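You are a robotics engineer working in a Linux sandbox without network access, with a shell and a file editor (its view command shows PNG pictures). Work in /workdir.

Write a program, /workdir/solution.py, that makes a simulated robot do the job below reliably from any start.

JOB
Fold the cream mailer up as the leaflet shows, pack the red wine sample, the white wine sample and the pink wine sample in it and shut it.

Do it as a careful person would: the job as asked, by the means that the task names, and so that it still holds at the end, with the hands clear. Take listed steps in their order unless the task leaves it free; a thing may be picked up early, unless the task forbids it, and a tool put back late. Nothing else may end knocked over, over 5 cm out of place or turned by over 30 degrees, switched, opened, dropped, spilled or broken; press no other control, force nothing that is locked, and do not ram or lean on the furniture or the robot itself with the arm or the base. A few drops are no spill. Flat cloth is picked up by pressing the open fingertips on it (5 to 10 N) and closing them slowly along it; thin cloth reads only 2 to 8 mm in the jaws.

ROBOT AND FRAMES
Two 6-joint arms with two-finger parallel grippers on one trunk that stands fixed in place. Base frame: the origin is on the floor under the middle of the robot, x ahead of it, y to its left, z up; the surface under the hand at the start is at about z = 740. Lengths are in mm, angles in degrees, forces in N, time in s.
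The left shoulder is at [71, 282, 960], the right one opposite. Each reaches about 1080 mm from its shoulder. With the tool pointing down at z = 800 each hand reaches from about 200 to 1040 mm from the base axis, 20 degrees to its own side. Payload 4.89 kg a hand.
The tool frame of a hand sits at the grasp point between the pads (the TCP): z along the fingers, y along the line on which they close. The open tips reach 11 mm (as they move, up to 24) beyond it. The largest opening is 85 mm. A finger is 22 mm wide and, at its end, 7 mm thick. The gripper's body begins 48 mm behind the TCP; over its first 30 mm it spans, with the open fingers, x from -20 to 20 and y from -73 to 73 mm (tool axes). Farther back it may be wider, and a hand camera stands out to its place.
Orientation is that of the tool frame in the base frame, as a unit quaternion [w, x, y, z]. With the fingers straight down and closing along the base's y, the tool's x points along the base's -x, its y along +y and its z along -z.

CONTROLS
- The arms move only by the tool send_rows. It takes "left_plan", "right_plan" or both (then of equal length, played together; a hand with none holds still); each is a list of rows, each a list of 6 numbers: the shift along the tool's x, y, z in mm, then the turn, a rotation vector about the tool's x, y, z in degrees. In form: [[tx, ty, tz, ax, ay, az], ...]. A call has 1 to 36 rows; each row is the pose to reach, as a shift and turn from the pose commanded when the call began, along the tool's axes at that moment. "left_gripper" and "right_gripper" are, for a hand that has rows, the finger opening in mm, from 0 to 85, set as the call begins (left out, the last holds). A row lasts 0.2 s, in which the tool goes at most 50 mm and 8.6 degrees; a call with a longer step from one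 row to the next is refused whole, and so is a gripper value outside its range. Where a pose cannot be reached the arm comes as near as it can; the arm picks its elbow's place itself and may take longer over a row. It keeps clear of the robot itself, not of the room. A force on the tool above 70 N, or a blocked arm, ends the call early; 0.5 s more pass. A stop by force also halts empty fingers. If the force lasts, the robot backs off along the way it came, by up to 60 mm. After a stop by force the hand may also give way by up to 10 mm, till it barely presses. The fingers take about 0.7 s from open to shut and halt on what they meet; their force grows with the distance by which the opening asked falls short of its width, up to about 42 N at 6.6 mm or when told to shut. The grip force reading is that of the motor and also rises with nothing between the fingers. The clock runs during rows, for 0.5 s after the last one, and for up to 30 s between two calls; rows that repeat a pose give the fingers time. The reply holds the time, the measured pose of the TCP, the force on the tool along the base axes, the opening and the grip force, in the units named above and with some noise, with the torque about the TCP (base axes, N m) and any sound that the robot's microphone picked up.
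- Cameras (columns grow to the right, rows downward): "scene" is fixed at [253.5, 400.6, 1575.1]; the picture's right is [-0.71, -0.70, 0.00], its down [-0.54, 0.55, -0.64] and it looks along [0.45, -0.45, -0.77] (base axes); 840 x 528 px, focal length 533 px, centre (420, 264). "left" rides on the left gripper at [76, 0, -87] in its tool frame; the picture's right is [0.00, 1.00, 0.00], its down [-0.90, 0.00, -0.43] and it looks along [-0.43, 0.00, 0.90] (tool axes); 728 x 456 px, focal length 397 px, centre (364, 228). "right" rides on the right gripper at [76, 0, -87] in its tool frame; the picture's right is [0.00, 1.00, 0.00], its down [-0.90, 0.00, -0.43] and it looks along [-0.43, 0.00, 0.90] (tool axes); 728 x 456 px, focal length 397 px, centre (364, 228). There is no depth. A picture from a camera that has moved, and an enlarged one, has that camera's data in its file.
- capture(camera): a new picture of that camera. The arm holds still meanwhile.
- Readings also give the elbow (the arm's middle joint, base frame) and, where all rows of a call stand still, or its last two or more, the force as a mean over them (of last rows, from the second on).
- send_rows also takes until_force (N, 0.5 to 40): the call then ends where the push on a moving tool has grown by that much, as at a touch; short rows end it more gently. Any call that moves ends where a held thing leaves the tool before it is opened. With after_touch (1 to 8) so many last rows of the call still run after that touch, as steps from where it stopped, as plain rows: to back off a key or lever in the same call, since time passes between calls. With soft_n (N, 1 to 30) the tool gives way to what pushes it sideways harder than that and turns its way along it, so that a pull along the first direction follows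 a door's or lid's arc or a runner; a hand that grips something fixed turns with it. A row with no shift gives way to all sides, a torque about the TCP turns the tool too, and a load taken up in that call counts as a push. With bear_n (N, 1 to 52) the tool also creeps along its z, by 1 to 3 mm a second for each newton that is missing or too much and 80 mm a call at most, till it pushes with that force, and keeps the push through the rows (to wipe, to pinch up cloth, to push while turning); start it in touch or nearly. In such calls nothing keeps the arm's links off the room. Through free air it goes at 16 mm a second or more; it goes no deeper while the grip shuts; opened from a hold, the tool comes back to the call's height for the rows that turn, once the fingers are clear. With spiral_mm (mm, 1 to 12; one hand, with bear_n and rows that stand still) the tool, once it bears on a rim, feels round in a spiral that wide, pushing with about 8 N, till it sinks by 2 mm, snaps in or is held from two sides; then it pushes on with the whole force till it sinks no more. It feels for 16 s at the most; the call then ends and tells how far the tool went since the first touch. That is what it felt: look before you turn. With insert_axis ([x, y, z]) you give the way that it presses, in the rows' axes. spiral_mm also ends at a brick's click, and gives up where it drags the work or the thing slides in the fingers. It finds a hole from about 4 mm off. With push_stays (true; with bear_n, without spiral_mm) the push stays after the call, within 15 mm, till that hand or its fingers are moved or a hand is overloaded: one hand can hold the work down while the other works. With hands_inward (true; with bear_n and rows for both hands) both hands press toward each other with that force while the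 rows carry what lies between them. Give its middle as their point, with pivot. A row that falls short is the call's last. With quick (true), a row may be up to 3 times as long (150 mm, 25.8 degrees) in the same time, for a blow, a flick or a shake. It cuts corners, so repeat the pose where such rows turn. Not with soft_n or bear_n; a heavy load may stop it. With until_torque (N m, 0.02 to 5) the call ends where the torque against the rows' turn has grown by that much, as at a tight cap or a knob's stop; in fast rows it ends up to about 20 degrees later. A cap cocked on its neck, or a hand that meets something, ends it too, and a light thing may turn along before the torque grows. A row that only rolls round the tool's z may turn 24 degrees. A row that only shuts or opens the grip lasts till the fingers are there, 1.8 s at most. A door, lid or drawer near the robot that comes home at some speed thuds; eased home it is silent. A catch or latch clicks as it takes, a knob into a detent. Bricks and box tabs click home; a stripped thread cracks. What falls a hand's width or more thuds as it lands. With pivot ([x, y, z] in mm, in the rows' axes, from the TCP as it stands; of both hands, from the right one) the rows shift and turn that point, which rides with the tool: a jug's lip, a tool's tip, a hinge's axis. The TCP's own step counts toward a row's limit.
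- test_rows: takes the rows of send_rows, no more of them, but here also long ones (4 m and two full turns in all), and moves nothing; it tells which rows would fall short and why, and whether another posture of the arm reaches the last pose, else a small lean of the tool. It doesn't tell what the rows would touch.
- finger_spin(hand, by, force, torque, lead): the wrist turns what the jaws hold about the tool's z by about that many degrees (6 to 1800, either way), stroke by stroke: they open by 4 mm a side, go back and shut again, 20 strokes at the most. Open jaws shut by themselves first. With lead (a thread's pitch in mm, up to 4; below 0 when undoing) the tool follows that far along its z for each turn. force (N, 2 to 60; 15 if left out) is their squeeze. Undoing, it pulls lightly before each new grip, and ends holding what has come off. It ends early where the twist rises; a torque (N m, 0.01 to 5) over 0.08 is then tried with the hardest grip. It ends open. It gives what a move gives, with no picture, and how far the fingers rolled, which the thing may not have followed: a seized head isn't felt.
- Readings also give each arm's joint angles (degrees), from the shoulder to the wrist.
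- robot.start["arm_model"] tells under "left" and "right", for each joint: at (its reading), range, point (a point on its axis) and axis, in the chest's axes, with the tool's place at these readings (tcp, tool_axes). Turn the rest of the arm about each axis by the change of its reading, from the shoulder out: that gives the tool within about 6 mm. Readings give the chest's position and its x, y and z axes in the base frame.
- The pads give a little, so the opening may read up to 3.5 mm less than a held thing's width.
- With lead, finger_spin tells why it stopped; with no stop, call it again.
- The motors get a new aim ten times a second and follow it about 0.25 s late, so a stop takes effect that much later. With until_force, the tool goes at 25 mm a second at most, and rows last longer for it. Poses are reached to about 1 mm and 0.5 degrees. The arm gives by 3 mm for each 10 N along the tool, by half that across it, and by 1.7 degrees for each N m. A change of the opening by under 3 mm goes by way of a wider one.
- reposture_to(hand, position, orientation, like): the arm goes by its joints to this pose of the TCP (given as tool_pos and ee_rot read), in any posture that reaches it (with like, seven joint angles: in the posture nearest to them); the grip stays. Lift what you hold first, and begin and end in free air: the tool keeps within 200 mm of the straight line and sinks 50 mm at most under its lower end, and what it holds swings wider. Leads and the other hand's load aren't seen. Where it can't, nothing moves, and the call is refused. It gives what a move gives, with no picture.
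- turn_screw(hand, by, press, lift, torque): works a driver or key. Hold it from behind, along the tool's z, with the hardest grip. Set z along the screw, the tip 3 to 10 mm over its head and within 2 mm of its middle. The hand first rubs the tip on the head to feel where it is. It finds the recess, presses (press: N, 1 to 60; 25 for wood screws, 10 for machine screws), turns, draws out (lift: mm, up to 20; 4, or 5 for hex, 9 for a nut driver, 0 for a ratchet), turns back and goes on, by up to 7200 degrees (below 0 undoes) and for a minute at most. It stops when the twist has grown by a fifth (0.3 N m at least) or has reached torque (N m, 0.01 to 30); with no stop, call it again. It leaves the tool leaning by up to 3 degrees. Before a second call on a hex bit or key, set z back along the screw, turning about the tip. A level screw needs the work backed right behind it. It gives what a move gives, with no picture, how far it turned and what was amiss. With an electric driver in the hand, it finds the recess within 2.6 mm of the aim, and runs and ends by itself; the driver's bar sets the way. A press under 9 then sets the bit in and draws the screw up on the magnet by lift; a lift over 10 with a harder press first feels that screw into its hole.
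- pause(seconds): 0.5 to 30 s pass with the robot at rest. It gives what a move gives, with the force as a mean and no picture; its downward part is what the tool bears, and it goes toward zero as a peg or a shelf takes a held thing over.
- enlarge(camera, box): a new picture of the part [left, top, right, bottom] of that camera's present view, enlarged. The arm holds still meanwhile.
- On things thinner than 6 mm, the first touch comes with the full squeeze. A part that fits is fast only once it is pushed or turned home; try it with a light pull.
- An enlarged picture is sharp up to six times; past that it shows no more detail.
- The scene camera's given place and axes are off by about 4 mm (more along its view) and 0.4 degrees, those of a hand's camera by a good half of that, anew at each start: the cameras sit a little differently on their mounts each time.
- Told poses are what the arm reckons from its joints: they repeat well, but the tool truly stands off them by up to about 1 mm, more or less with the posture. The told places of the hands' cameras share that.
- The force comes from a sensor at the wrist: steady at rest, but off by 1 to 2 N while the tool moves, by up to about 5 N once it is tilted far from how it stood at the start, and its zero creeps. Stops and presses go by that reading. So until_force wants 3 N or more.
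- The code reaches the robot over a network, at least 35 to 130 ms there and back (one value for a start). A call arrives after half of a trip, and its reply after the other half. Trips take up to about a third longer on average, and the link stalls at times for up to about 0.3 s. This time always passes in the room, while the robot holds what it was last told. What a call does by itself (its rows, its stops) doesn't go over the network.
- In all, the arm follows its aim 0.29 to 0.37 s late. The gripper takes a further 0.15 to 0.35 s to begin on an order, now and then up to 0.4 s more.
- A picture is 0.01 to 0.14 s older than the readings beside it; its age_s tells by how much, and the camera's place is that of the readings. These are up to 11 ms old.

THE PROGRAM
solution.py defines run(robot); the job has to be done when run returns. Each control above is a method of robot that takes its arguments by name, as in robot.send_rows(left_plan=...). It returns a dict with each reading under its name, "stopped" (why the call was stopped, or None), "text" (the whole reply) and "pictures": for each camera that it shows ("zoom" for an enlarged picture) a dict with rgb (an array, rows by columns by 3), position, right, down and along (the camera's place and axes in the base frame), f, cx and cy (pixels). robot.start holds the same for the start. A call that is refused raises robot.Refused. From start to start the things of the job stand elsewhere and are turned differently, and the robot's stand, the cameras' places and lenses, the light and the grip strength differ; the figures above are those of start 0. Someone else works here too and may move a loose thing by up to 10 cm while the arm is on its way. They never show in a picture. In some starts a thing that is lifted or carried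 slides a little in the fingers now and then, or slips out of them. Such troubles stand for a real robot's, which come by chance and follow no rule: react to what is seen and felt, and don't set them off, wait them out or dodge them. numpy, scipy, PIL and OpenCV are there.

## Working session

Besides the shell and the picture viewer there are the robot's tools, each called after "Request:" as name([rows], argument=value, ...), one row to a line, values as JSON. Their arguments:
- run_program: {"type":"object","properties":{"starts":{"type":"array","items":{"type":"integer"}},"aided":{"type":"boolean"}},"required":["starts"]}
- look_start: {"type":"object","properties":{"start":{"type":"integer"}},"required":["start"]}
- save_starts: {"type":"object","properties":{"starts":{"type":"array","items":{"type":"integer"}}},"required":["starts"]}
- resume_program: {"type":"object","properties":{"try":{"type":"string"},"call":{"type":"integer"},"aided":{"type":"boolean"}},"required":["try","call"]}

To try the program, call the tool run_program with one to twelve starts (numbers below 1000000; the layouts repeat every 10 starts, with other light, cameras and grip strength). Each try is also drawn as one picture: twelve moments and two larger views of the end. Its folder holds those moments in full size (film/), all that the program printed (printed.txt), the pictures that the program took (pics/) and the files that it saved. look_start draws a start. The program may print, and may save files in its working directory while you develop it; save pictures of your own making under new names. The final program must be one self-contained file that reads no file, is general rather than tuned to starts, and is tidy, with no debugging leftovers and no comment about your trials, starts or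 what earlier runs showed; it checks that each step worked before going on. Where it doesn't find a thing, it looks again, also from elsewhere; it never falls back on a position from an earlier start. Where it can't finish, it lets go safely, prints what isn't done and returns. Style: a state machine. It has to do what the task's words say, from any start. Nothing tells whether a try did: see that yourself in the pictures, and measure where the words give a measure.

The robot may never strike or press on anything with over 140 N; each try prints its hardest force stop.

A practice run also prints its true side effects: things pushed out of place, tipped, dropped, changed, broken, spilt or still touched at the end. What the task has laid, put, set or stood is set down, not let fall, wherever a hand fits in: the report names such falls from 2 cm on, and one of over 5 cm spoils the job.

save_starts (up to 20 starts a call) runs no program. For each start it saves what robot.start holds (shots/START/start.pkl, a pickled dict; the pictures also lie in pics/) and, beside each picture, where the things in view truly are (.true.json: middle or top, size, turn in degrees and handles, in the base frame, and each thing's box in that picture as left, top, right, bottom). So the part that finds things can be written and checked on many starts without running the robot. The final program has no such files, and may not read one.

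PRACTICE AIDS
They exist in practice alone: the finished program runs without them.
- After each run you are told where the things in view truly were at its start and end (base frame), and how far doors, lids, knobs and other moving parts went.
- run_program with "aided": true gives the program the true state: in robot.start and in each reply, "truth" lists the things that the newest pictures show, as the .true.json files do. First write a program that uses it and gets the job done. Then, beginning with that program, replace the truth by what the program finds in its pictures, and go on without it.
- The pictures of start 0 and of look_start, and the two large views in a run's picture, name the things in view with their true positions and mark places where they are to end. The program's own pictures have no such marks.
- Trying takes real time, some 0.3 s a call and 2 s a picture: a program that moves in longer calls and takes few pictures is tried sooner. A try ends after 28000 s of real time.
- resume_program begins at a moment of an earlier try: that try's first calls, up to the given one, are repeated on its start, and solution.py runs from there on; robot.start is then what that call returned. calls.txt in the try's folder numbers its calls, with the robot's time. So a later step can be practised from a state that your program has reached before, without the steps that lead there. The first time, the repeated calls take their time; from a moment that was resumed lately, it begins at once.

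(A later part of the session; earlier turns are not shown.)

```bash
""","""        a.play({side: [finger(self.box, 10, 60)], -side: [pin(60)]}, {LEFT: 0, RIGHT: 0}, rest=1)
        self.confirm(LEFT, RIGHT)
        a.play({side: [finger(self.box, 10, 6)], -side: [pin(7)]}, speed=25)
""")
placing=placing.replace("""-side: [pin(15), pin(130)]})
""","""-side: [pin(15), pin(130)]})
        self.mailer = Thing(MAILER, poses[-1])
""").replace("""finger(s, goal, 6, 130)] for s in NAME})
""","""finger(s, goal, 6, 130)] for s in NAME})
        self.mailer = Thing(MAILER, goal)
""")
placing+='''    def overhangs(self):
        """Whether a finger can get under the front of both side walls, while the floor's middle is well on the table."""
        corners = apply(self.box, [(-208, 0, 0), (0, 0, 0), (208, 0, 0)])[:, 0] - self.edge
        return corners.max() < 40 and corners[1] > 21 and abs(heading_of(self.box) + 90) < 5

    def shove(self, goal):
        """Pushes the mailer straight to or from the table's edge by the rims of its flat side walls."""
        a = self.arms
        way = 1 if goal[0, 3] > self.box[0, 3] else -1

        def finger(side, blank, room, height):
            return blank @ pose([side * 215, -way * (62 + room), height + tip_length(0)], axes(-Z, side * X))
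        a.play({s: [finger(s, self.box, 8, 130), finger(s, self.box, 8, 6)] for s in NAME}, {LEFT: 0, RIGHT: 0})
        level = {s: self.feel_table(s, finger(s, self.box, 8, -5)) for s in NAME}
        a.play({s: [finger(s, p, 0, level[s]) for p in self.route(goal)] for s in NAME}, speed=10, rest=1)
        a.play({s: [finger(s, goal, 6, 3), finger(s, goal, 6, 130)] for s in NAME})
        self.mailer = Thing(MAILER, goal, self.mailer.angles)

'''
fold='''
# ---------------------------------------------------------------- folding the box

def swing(angle, radius):
    """Where the outer face of a panel is, `radius` from its crease: (outward, up)."""
    return vec(radius * cosd(angle) + SKIN * sind(angle), SKIN + radius * sind(angle) - SKIN * cosd(angle))


class Folding(Bench):
'''
hold=hold.replace("""        self.arms.move(side, [hold(130), hold(8)], grip=gap)
""","""        self.arms.move(side, [hold(130)], grip=gap, rest=1)
        self.confirm(-side)
        self.arms.move(side, [hold(8)])
""").replace("a.shifted(side, 115 * Z), self.parked(side)]","a.shifted(side, 140 * Z)]")
import re
rest=re.sub(r" *(if gap < 20: )?a\.look\(.*\n","",rest)
rest=rest.replace("""        a.play({LEFT: [hold(-40, 30), self.under_front(30, 140, 40), self.under_front(60, 145, -18)],
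                RIGHT: [self.at(RIGHT, vec(230, 0, 160), tilted(70, 80), -Y)]}, {LEFT: 0})
""","""        a.move(LEFT, [hold(-40, 60), self.under_front(100, 110, 150, 55, 20)])
""")
rest=rest.replace("""        self.hold_floor(RIGHT, lengthwise=True)
""","""        self.hold_floor(RIGHT, lengthwise=True)
        a.move(LEFT, [self.under_front(120, 145, 90, 55, 20), self.under_front(60, 145, -18)])
""").replace("""110, 55, 50)])
""","""110, 55, 50)])
        self.let_go(RIGHT)
""")
rest=rest.replace("""    def ears(self, side):
        a = self.arms
""","""    def ears(self, side):
        a = self.arms
        self.hold_floor(-side)
""").replace("""tilted(35, 90), -Y)])

    def outer_wall""","""tilted(35, 90), -Y)])
        self.let_go(-side)

    def outer_wall""")
rest=rest.replace("""        def push(angle, v=-40):
            out, up = swing(angle, 105)
""","""        def push(angle, v=min(-40, self.edge - apply(self.box, (side * 208, 0, 0))[0] - 9)):
            out, up = swing(angle, 105)
""").replace("""        a.move(side, [self.at(side, vec(215, -85, 70)""","""        self.hold_floor(-side)
        a.move(side, [self.at(side, vec(215, -85, 70)""").replace("""[push(30, -80)])
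""","""[push(30, -80), self.at(side, vec(260, -90, 150), tilted(55, 20), -Y)])
        self.let_go(-side)
""")
rest=rest.replace("""            a.move(side, [over(height, gap)], grip=gap, rest=1)
""","""            a.move(side, [over(height, gap)], grip=gap, rest=1)
        require(a.read(side, 'force')[2] > 4, 'the ears were not felt under the fingers')
""").replace("""        a.move(side, [over(140, 78), over(76, 78)], grip=78)
""","""        a.move(side, [over(140, 78)], grip=78, rest=1)
        self.confirm(-side)
        a.move(side, [over(76, 78)])
""")
rest=rest.replace("""grip=gap, rest=2)
""","""grip=gap, rest=2)
        require(6 < a.gap(side) < 13, f'the {NAME[side]} inner wall did not go into its slots')
""")
rest=rest.replace("        self.box = goal\n","        self.mailer = Thing(MAILER, goal, self.mailer.angles)\n").replace("a.play(top(130))","a.play(top(150))")
open('st.py','w').write(head+placing+fold+hold+rest)
E
cat > pk.py <<'E'


# ---------------------------------------------------------------- the bottles

BERTHS = (-62, 62, 0)                               # where the bottles lie across the box
BODY = -9.0                                         # middle of a bottle's body, from the middle of its length
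UPRIGHT_GRASPS = ((12, 0), (16, 0), (21, 0))        # (lean, skew); these fit into the box
FAR_GRASPS = [(lean, skew) for lean in (15, 25, 35, 45) for skew in (0, 15, -15, 30, -30)]


def grasp(bottle, end, lean, skew=0, height=0):
    """The tool pose on a lying bottle; the camera is toward this end, and the hand leans that way."""
    z = vec(0, -end * sind(lean), -cosd(lean))
    return bottle @ pose((0, BODY, 0), turn(Z, skew)) @ pose((height + 3 + 11 * sind(lean)) * Z - tip_length(46) * z, axes(z, end * Y))


class Packing(Bench):
    def hand_for(self, wine):
        return LEFT if self.bottles[wine].place[1, 3] > self.box[1, 3] else RIGHT

    def choose_grasp(self, side, bottle, grasps):
        """The first of these grasps that the hand reaches with its camera toward the robot, or None."""
        homeward = unit(vec(60, -side * 420, TABLE) - bottle[:3, 3]) @ bottle[:3, 1]
        ends = [end for end in sorted((1, -1), key=lambda end: -end * homeward) if end * homeward > -0.3]
        for lean, skew in grasps:
            for end in ends:
                if self.arms.reaches(side, [grasp(bottle, end, lean, skew, height) for height in (100, -5)]):
                    return end, lean, skew

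    def pick(self, side, wine, grasps):
        """Takes the bottle up, after a look from above and another from close by; gives the grasp."""
        a = self.arms
        for _ in range(3):
            bottle = self.bottles[wine].place
            hold = self.choose_grasp(side, bottle, grasps)
            require(hold, f'the {wine} wine is out of reach')
            over = lambda height: grasp(bottle, *hold, height)
            if a.aim[side][2, 3] > TABLE + 200:
                a.move(side, [self.beside(side, 300)])
            for height in (100, 28):
                a.move(side, [over(height)], grip=85 if hold[2] else 66, rest=1)
                seen = find_bottles([self.view(side)], self.edge).get(wine)
                if not seen:
                    del self.bottles[wine]
                    raise Setback(f'the {wine} wine is not where it was')
                self.bottles[wine] = seen
                shift, turned = apart(seen.place, bottle)
                if shift > 15 or turned > 10:
                    a.move(side, [over(100)])
                    break
                bottle = seen.place
            else:
                a.move(side, [over(22)])
                require(not a.move(side, [over(0)], until_force=8), f'the fingers met something beside the {wine} wine')
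                a.move(side, [over(0)], grip=0)
                require(41 < a.gap(side) < 50, f'the {wine} wine is not in the fingers')
                a.carrying = side
                del self.bottles[wine]
                a.move(side, [over(22)], speed=12)
                return hold[:2]
        raise Setback(f'the {wine} wine keeps moving')

    def release(self, side, low):
        a = self.arms
        a.move(side, [low], speed=4, rest=1)
        a.carrying = None
        a.move(side, [low], grip=52, rest=3)

    def beside(self, side, height):
        return self.at(side, vec(300, 0, height), tilted(78, 0), -Y)

    def free_spot(self, side, near, lane, taken):
        """The nearest place on this side of the box's lane where a bottle lies free and is easy to reach, or None."""
        points, clear = self.room
        others = [bottle.rim() for bottle in self.bottles.values() if bottle is not near]
        good = (clear & (side * (lane - points[..., 1]) > 350)
                & (np.hypot(points[..., 0] - 60, points[..., 1] + side * 420) < 860) & (points[..., 0] > self.edge + 80))
        spots = points[good]
        spots = spots[KDTree(np.vstack([taken, *others])[:, :2]).query(spots[:, :2])[0] > 95]
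        return min(spots, key=lambda spot: np.linalg.norm(spot - near.place[:3, 3]), default=None)

    def move_aside(self, wine, lane, taken):
        """Carries a bottle low over the table to a free place beside the lane."""
        a, side = self.arms, LEFT if self.bottles[wine].place[1, 3] > lane else RIGHT
        spot = self.free_spot(side, self.bottles[wine], lane, taken)
        require(spot is not None, f'there is no free place for the {wine} wine')
        end, lean = self.pick(side, wine, FAR_GRASPS)
        lying = pose(spot, turn(Z, 90 * end))
        a.move(side, [grasp(lying, end, lean, 0, 22), grasp(lying, end, lean, 0, 10)], speed=30)
        self.release(side, grasp(lying, end, lean, 0, -0.5))
        self.bottles[wine] = Thing(BOTTLE, lying)
        a.move(side, [a.shifted(side, 120 * Z), self.beside(side, 300)])

    def slid(self, side, bottle):
        """How far the carried bottle is from where it should be, along its length."""
        views = [self.view(side)]
        seen = fit(search(Thing(BOTTLE, bottle), views, 20, 4, [0]), views)
        return (inv(bottle) @ seen.place)[1, 3] if support(seen, views) >= 10 else 0

    def lay(self, side, end, lean, berth):
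        """Takes the carried bottle round the lid and over a side wall, and lays it as near its berth as the hand fits."""
        a = self.arms
        u = np.clip(berth, -30, 30)
        lying = lambda u, height: self.box @ pose((u, 4, 3 + height), turn(Z, 90 + 90 * end))
        there = apply(inv(self.box), a.aim[side][:3, 3])
        wide = pose(self.box[:3, 0] * side * max(0, 260 - side * there[0])) @ a.aim[side]
        a.move(side, [wide, grasp(lying(side * 240, 22), end, lean)], speed=35, rest=1)
        slid = self.slid(side, lying(side * 240, 22))
        self.confirm(-side)
        over = lambda u, height: grasp(lying(u, height) @ pose((0, -slid, 0)), end, lean)
        a.move(side, [over(side * 185, 82), over(u, 82), over(u, 12)], speed=35)
        self.release(side, over(u, -0.5))
        a.move(side, [over(u, 26)], speed=12)
        if u != berth:
            self.nudge(side, u - np.sign(berth) * 40, -2, berth)
        self.leave_box(side)

    def nudge(self, side, u, v, berth):
        """Lowers the shut fingers into the box at (u, v) and pushes a bottle from there into its berth."""
        way = np.sign(berth - u)
        finger = lambda u, height: self.at(side, vec(side * u, v, height), tilted(78, 0), -Y)
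        self.arms.move(side, [finger(u, 30)] * 3, grip=0, speed=25)
        require(not self.arms.move(side, [finger(u, 8)], until_force=8), 'the fingers came down on a bottle')
        self.arms.move(side, [finger(berth - way * 34, 8), finger(berth - way * 40, 8)], speed=10)

    def leave_box(self, side):
        self.arms.move(side, [self.at(side, vec(u, -5, height), tilted(78, 0), -Y) for u, height in ((0, 100), (150, 200))])

    def contents(self):
        """The wine-coloured cells in the box in the last views, as (u, v)."""
        chart = Chart(self.views, 18)
        cells = apply(inv(self.box), chart.points[chart.layer('wine') > 0.5])[:, :2]
        return cells[(abs(cells) < (92, 55)).all(1)]


# ---------------------------------------------------------------- the lid

HINGE = vec(65.0, 66.3)                             # the lid's crease (v, height): the back wall leans out a little
UPRIGHT = 97                                        # how far the lid stands open while its crease is straight
LID = 113.3


def on_lid(opening, along, inward, u=0.0):
    """A point that rides with the lid, when that stands open by this angle."""
    return vec(u, HINGE[0] - along * cosd(opening) - inward * sind(opening),
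               HINGE[1] + along * sind(opening) - inward * cosd(opening))


def on_flap(opening, fold, along, outward, u=0.0):
    return on_lid(opening, LID + along * cosd(fold) + outward * sind(fold), along * sind(fold) - outward * cosd(fold), u)


class Shutting(Bench):
    def on_flap_edge(self, side, along, gap=3, opening=UPRIGHT, fold=0):
        """The fingers astride the tuck flap, their tips this far from its crease."""
        z = (on_flap(opening, fold, 0, 0) - on_flap(opening, fold, 1, 0)) * cosd(30) - X * sind(30)
        return self.at(side, on_flap(opening, fold, along, 0, 10 + along / 2), z, X, gap)

    def hold_lid(self, side):
        a = self.arms
        clear = self.on_flap_edge(side, 85, 45)
        a.move(side, [pose(self.box[:3, 0] * side * 100 + 30 * Z) @ clear, clear], grip=45)
        self.confirm(-side)
        a.move(side, [self.on_flap_edge(side, 20)])
        a.move(side, [a.aim[side]], grip=0)
        require(1 < a.gap(side) < 6, 'the tuck flap is not in the fingers')

    def leave_lid(self, side):
        a = self.arms
        clear = self.on_flap_edge(side, 85, 45)
        a.move(side, [a.aim[side]], grip=45, rest=2)
        a.move(side, [clear, pose(self.box[:3, 0] * side * 100 + 30 * Z) @ clear])

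    def wing(self, side):
        """Bends a wing so far that it springs back square to the lid, which the other hand holds."""
        a = self.arms

        def push(angle, radius=43, along=68):
            out, inward = swing(angle, radius) - (0, SKIN)
            heading = 90 + np.interp(angle, (0, 60, 150), (12, 0, -18))
            return self.touch(side, on_lid(UPRIGHT, along, inward, 92 + out), vec(-sind(angle), -cosd(angle), 0), tilted(35, heading), -Y)
        self.hold_lid(-side)
        a.move(side, [push(-20, 150, 120), push(-20, 100), push(-20)], grip=0)
        a.move(side, [push(t) for t in [*range(0, 161, 10), 168]], speed=12, rest=1)
        a.move(side, [push(t) for t in (150, 125, 100, 75)] + [push(70, 90), self.at(side, vec(250, -20, 200), tilted(50, 90), -Y)], speed=25)
        self.leave_lid(-side)

    def backstop(self, room=1.0, u=25, height=48):
        """The right fingertips behind the back wall."""
        return self.touch(RIGHT, vec(u, 65.5 + room, height), -Y, tilted(30, 115), -Y)

    def crease_flap(self):
        """Bends the tuck flap forward, while the other hand keeps the box from sliding back."""
        a = self.arms
        hold = lambda fold, give, along=20, gap=3: self.on_flap_edge(LEFT, along, gap, UPRIGHT - give, fold)
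        self.hold_lid(LEFT)
        a.move(RIGHT, [self.backstop(25, 190, 90), self.backstop(14)], grip=0)
        a.move(RIGHT, [self.backstop()], speed=6)
        a.move(LEFT, [hold(t, min(t, 7)) for t in range(5, 96, 5)], speed=20, rest=1)
        a.move(LEFT, [hold(t, (t - 48) / 6.5) for t in (85, 72, 60, 50)], speed=20)
        a.move(LEFT, [a.aim[LEFT]], grip=35, rest=2)
        a.move(LEFT, [hold(50, 0, 95, 35)])

    def before_flap(self, opening, fold, along, room=0):
        """The left fingertips on the outside of the flap."""
        normal = on_flap(opening, fold, 0, 0) - on_flap(opening, fold, 0, 1)
        z = tilted(min(opening + 15, 85), 0) * cosd(20) - X * sind(20)
        return self.touch(LEFT, on_flap(opening, fold, along, SKIN + room, -22), normal, z, X)

    def on_top(self, opening, room=0):
        return self.touch(RIGHT, on_lid(opening, 75, -SKIN - room, 20), -Z, tilted(55, 100), -Y)

    def tuck_flap_in(self):
        """Leads the lid down by its flap till that is behind the front wall; the right hand then holds the lid there."""
        a, flap = self.arms, self.before_flap
        a.move(LEFT, [flap(UPRIGHT, 48, 48, 70), flap(UPRIGHT, 48, 48, 14)], grip=0)
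        a.move(LEFT, [flap(*p) for p in ((96, 50, 48), (93, 60, 47), (90, 70, 45), (86, 80, 42), (83, 90, 39), (80, 102, 37))], speed=12, rest=1)
        a.move(LEFT, [flap(t, 102, 37) for t in (75, 70, 65, 60, 54, 48, 42, 36, 32, 28, 25)], speed=8, rest=1)
        a.move(RIGHT, [self.backstop(15, 40, 120), self.on_top(24, 25)], speed=25)
        a.move(RIGHT, [self.on_top(20)], speed=6)
        a.move(LEFT, [flap(25, 102, 30, 35), flap(25, 102, 0, 110)], speed=15)

    def press_lid(self):
        a = self.arms
        a.move(RIGHT, [self.on_top(t) for t in (15, 10, 5, 2, -1)], speed=5, rest=2)
        a.move(RIGHT, [a.shifted(RIGHT, 100 * Z)], speed=20)
E
cat > job.py <<'E'


# ---------------------------------------------------------------- the state machine

def sided(side, angles):
    return {f'{NAME[side]} {name}': angle for name, angle in angles.items()}


ROLLED = {'outer wall': 90, 'wall top': 80, 'inner wall': 99, 'front ear': 90, 'back ear': 90}


class Job(Placing, Folding, Packing, Shutting):
    """Each state does one step, checks it and names the next state. After a setback the same state is tried again."""

    def __init__(self, robot):
        super().__init__(robot)
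        self.setbacks = Counter()
        self.lane = None
        self.packed = 0

    def survey(self):
        views = self.overview(25 * self.setbacks['survey'])
        blank = search(Thing(MAILER, pose((800, 0, TABLE))), views[:2], 300, 20, range(0, 360, 6))
        blank = fit(search(blank, views, 24, 8, range(-6, 7, 3)), views, mounts=self.mounts)
        require(support(blank, views) > 100 and min(support(blank, [view]) for view in views) > -5, 'the flat mailer is not to be seen')
        self.mailer, self.edge = blank, table_edge(views, 0)
        chart = Chart(views)
        self.room = chart.points, chart.share('green', 64) > 0.97
        self.bottles.update(find_bottles(views, self.edge))
        require(len(self.bottles) == 3, 'not all three wine samples are to be seen')
        return 'make_room'

    def goal(self, inward=OVERHANG):
        return pose((self.edge + inward, self.lane, TABLE), turn(Z, -90))

    def make_room(self):
        """Chooses the lane in which the box is folded, and takes out of the way what lies there."""
        def in_lane(lane):
            return [wine for wine, bottle in self.bottles.items() if (abs(bottle.rim()[:, 1] - lane + 20) < 285).any()]
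        if self.setbacks['make_room']:
            self.bottles.update(find_bottles(self.overview(), self.edge))
        if self.lane is None:
            self.lane = min(range(-60, 61, 10), key=lambda lane: (len(in_lane(lane)), abs(lane - self.box[1, 3] / 4)))
        swept = self.swept(self.goal())
        for wine, bottle in list(self.bottles.items()):
            if wine in in_lane(self.lane) or KDTree(swept[:, :2]).query(bottle.rim()[:, :2])[0].min() < 12:
                self.move_aside(wine, self.lane, swept)
        return 'place_blank'

    def place_blank(self):
        goal = self.goal()
        for _ in range(9):
            self.observe()
            shift, turned = apart(self.box, goal)
            if shift < 20 and turned < 1.5 and self.overhangs():
                return 'raise_back_wall'
            if self.can_pull(goal):
                self.pull_blank(goal)
            elif turned > 12:
                self.turn_blank((-90 - heading_of(self.box) + 180) % 360 - 180)
            else:
                self.shove(self.squared(max(self.box[0, 3] + 8, goal[0, 3] + 15)))
        raise Setback("the blank does not come to the table's edge")

    def squared(self, x):
        return pose((x, self.box[1, 3], TABLE), turn(Z, -90))

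    def keep_overhang(self):
        if not self.overhangs():
            self.shove(self.squared(self.edge + OVERHANG))
            self.observe()
            require(self.overhangs(), "the mailer does not come back to the table's edge")

    def raise_back_wall(self):
        if self.angle('back wall') < 50:
            self.keep_overhang()
            if self.angle('back wall') < 15:
                self.loosen_back()
            self.back_wall()
            self.observe({'back wall': 65, 'lid': 0})
        require(self.angle('back wall') > 50, 'the back wall does not stand')
        return 'raise_front_wall'

    def raise_front_wall(self):
        if self.angle('front wall') < 50:
            self.keep_overhang()
            self.front_wall()
            self.observe({'front wall': 69})
        require(self.angle('front wall') > 50, 'the front wall does not stand')
        return 'fold_ears'

    def fold_ears(self):
        for side in NAME:
            folded = lambda: min(self.angle('front ear', side), self.angle('back ear', side)) > 60
            if not folded():
                self.keep_overhang()
                self.ears(side)
                self.observe(sided(side, {'front ear': 82, 'back ear': 82}))
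            require(folded(), f'a {NAME[side]} ear is not folded in')
        self.keep_overhang()
        return 'raise_outer_walls'

    def raise_outer_walls(self):
        for side in (RIGHT, LEFT):
            if self.angle('outer wall', side) < 35:
                self.outer_wall(side)
                self.observe(sided(side, {'outer wall': 45, 'inner wall': 1}))
            require(self.angle('outer wall', side) > 35, f'the {NAME[side]} outer wall does not stand')
        return 'roll_inner_walls'

    def roll_inner_walls(self):
        a = self.arms
        self.stand_walls(RIGHT)
        self.roll_wall(LEFT)
        self.lock_wall(LEFT)
        a.move(RIGHT, [a.shifted(RIGHT, 80 * Z), self.at(RIGHT, vec(190, -10, 190), -Z, X - Y)])
        self.mailer = self.mailer.changed(angles={**sided(LEFT, ROLLED), 'front wall': 83, 'back wall': 83})
        self.observe(sides=[RIGHT])
        self.roll_wall(RIGHT)
        self.lock_wall(RIGHT)
        self.mailer = self.mailer.changed(angles=sided(RIGHT, ROLLED))
        self.carry_box(self.goal(85))
        self.seat_walls()
        self.observe({'left wing': 0, 'right wing': 0, 'tuck flap': 0})
        require(min(self.angle('outer wall', side) for side in NAME) > 84, 'a side wall has come undone')
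        return 'pack'

    def pack(self):
        """One bottle at a time; each is first seen in its berth."""
        if self.packed == len(BERTHS):
            return 'fold_wings'
        berth, cells = BERTHS[self.packed], self.contents()
        for filled in BERTHS[:self.packed]:
            cells = cells[cells[:, 0] * np.sign(filled) < abs(filled) - 32]
        print('cells', len(cells), cells.mean(0) if len(cells) else '')
        if len(cells) > 40:
            (u, v), way = cells.mean(0), np.sign(berth - cells[:, 0].mean())
            if abs(u - berth) < 9 or not berth:
                self.packed += 1
                return 'pack'
            self.setbacks['nudge'] += 1
            require(self.setbacks['nudge'] < 6, 'a bottle does not go into its berth')
            start = way * (np.percentile(way * cells[:, 0], 3) - 18)
            side = RIGHT if start > 0 else LEFT
            self.arms.move(side, [self.at(side, vec(*place), tilted(78, 0), -Y) for place in ((150, -5, 200), (side * start, v, 100))])
            self.nudge(side, start, v, berth)
            self.leave_box(side)
        else:
            self.fetch(berth)
        self.observe()
        return 'pack'

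    def fetch(self, berth):
        if not self.bottles:
            self.bottles = find_bottles(self.overview(20 * (self.setbacks['pack'] % 3)), self.edge)
            require(self.bottles, 'a wine sample is not to be seen')
            return
        wine = next(iter(self.bottles))
        side, bottle = self.hand_for(wine), self.bottles[wine].place
        if self.choose_grasp(side, bottle, UPRIGHT_GRASPS):
            self.lay(side, *self.pick(side, wine, UPRIGHT_GRASPS), berth)
        else:
            self.move_aside(wine, self.box[1, 3], self.mailer.rim())

    def fold_wings(self):
        for side in NAME:
            if self.angle('wing', side) < 75:
                self.wing(side)
                self.observe(sided(side, {'wing': 87}))
            require(self.angle('wing', side) > 75, f'the {NAME[side]} wing is not folded in')
        return 'shut_lid'

    def shut_lid(self):
        self.crease_flap()
        self.tuck_flap_in()
        self.press_lid()
        self.observe({'lid': 96, 'tuck flap': 82})
        require(self.angle('back wall') + self.angle('lid') > 174, 'the lid does not stay shut')
        return None

    def run(self):
        state, recover = 'survey', False
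        while state:
            try:
                if recover:
                    self.withdraw()
                    if state not in ('survey', 'make_room'):
                        self.observe()
                state, recover = getattr(self, state)(), False
            except (Setback, self.arms.robot.Refused) as setback:
                print(f'{state}: {setback}')
                self.setbacks[state] += 1
                recover = True
                if self.setbacks[state] > (7 if state == 'pack' else 3):
                    return self.give_up(state)
        print('The mailer is folded, packed and shut.')

    def give_up(self, state):
        print(f"Not done: {state.replace('_', ' ')}, and the steps after it.")
        try:
            self.withdraw()
        except (Setback, self.arms.robot.Refused) as setback:
            print(f'The hands are not clear: {setback}')


def run(robot):
    Job(robot).run()
E
python3 - <<'E'
s=open('st.py').read()
s=s.replace('''    def can_pull(''','''    def swept(self, goal):
        """Points that the blank's rim may pass on its way, turned first or on the way."""
        turned = pose(apply(self.box, MIDDLE), goal[:3, :3]) @ pose(-MIDDLE)
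        legs = [(self.box, goal)] if self.can_pull(goal) else [(self.box, goal), (self.box, turned), (turned, goal)]
        return np.vstack([Thing(MAILER, blend(*leg, share, MIDDLE)).rim() for leg in legs for share in np.linspace(0, 1, 20)])

    def can_pull(''')
open('st.py','w').write(s)
s=open('core.py').read()
s=s.replace("import re\n","import re\nfrom collections import Counter\n").replace("from scipy.spatial.transform","from scipy.spatial import KDTree\nfrom scipy.spatial.transform")
open('core.py','w').write(s)
E
grep -n "stopped in\|out of reach" ../runs/0[12]*/printed.txt | grep -v "left the tool" | sed 's/.*\[.\(stopped\|row\)/\1/' | cut -c1-170 | sort | uniq -c | sort -rn | head -8; grep -h "in reach\|fall short" ../runs/*/printed.txt | cut -c1-250 | head -4
```

```text
      7 stopped in row 6 (right hand): the force on the tool changed by as much as was asked; the commanded pose now lies on the row's line, as far along as t"]
      4 stopped in row 5 (left hand): the force on the tool changed by as much as was asked; the commanded pose now lies on the row's line, as far along as th"]
      2 stopped in row 6 (left hand): the force on the tool changed by as much as was asked; the commanded pose now lies on the row's line, as far along as th"]
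      1 stopped in row 9 (left hand): the force on the tool changed ']
      1 stopped in row 6 (right hand): the force on the tool changed']
      1 ../runs/025_start3/printed.txt:49:#62 t=406.9 (191) | l[-38.7 110.9 253.3] F[-0.3  0.1  0.3] g0.0 | r[235.  103.5 199.2] F[-0.4  1.1  1.5] g0.0 ['right hand out of reach,
      1 ../runs/019_start3/printed.txt:26:#27 t=208.6 (81) | l[-88.9  -3.5  44.8] F[-2.   0.5  2.9] g32.5 | r[101.5   1.3  41. ] F[ 1.  -4.4 19.8] g12.4 ["left hand out of reach,
{'stopped': None, 'text': 'every row is in reach', 'every row is in reach': '', 'truth': [{'name': 'cream mailer', 'centre': [730.0, 64.0, 741.0], 'size': [206.0, 117.0, 3.0], 'yaw': -90.0, 'tilt': 0, 'foot_top_z': [740.0, 743.0]}, {'name': 'red wine
{'stopped': None, 'text': 'right hand would fall short: row 1 (row 1: joint 3 at its end (1 is at the shoulder); short by 46.0 mm and 8.0 degrees; no clear posture reaches the last pose from here; it does with the tool turned by [7.0, -29.0, 0.0] deg
{'stopped': None, 'text': 'left hand would fall short: row 1 (row 1: joint 3 at its end (1 is at the shoulder); short by 20.0 mm and 4.0 degrees; no clear posture reaches the last pose from here; it does with the tool turned by [14.0, -26.0, 0.0] deg
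```

```bash
cd /workdir/dev; ls -la *.py | awk '{print $5,$8,$9}' | tr '\n' ';'; wc -l core.py eyes.py bench.py st.py pk.py job.py; grep -n "last\b\|parked\|look(" st.py pk.py job.py bench.py | head
```

```text
4832 13:31 bench.py;6341 13:31 core.py;2057 10:11 dbg.py;574 09:23 dr.py;1209 08:12 e1.py;1112 08:30 e2.py;1538 08:39 e3.py;14795 13:31 eyes.py;8841 13:31 job.py;4265 08:21 lib0.py;2936 12:48 mock.py;8976 08:56 model.py;599 08:15 mont.py;12124 13:31 pk.py;1281 10:24 r1.py;565 12:18 r2.py;334 12:55 r3.py;1497 08:15 rect.py;14329 13:31 st.py;1093 13:20 t.py;655 09:38 tm.py;1985 13:26 v1.py;632 13:27 v2.py;  173 core.py
  277 eyes.py
   98 bench.py
  259 st.py
  226 pk.py
  207 job.py
 1240 total
pk.py:130:        """The wine-coloured cells in the box in the last views, as (u, v)."""
bench.py:77:        """A last look from where the hands are, just before they touch the mailer."""
```

```bash
cd /workdir; ls; ls dev; wc -l dev/core.py dev/eyes.py dev/bench.py dev/st.py dev/pk.py dev/job.py; cat dev/mk.sh
```

```text
__pycache__
dev
pics
runs
shots
solution.py
start0
bench.py
core.py
dbg.py
dr.py
e1.py
e2.py
e3.py
eyes.py
job.py
last.sh
lib0.py
mk.sh
mock.py
mocklog.pkl
model.py
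mont.py
old
pk.py
r1.py
r2.py
r3.py
rect.py
st.py
t.py
tm.py
v1.py
v2.py
  173 dev/core.py
  277 dev/eyes.py
   98 dev/bench.py
  259 dev/st.py
  226 dev/pk.py
  207 dev/job.py
 1240 total
#!/bin/bash
cd /workdir/dev; cat "$@" > ../solution.py; python3 -m py_compile ../solution.py
```

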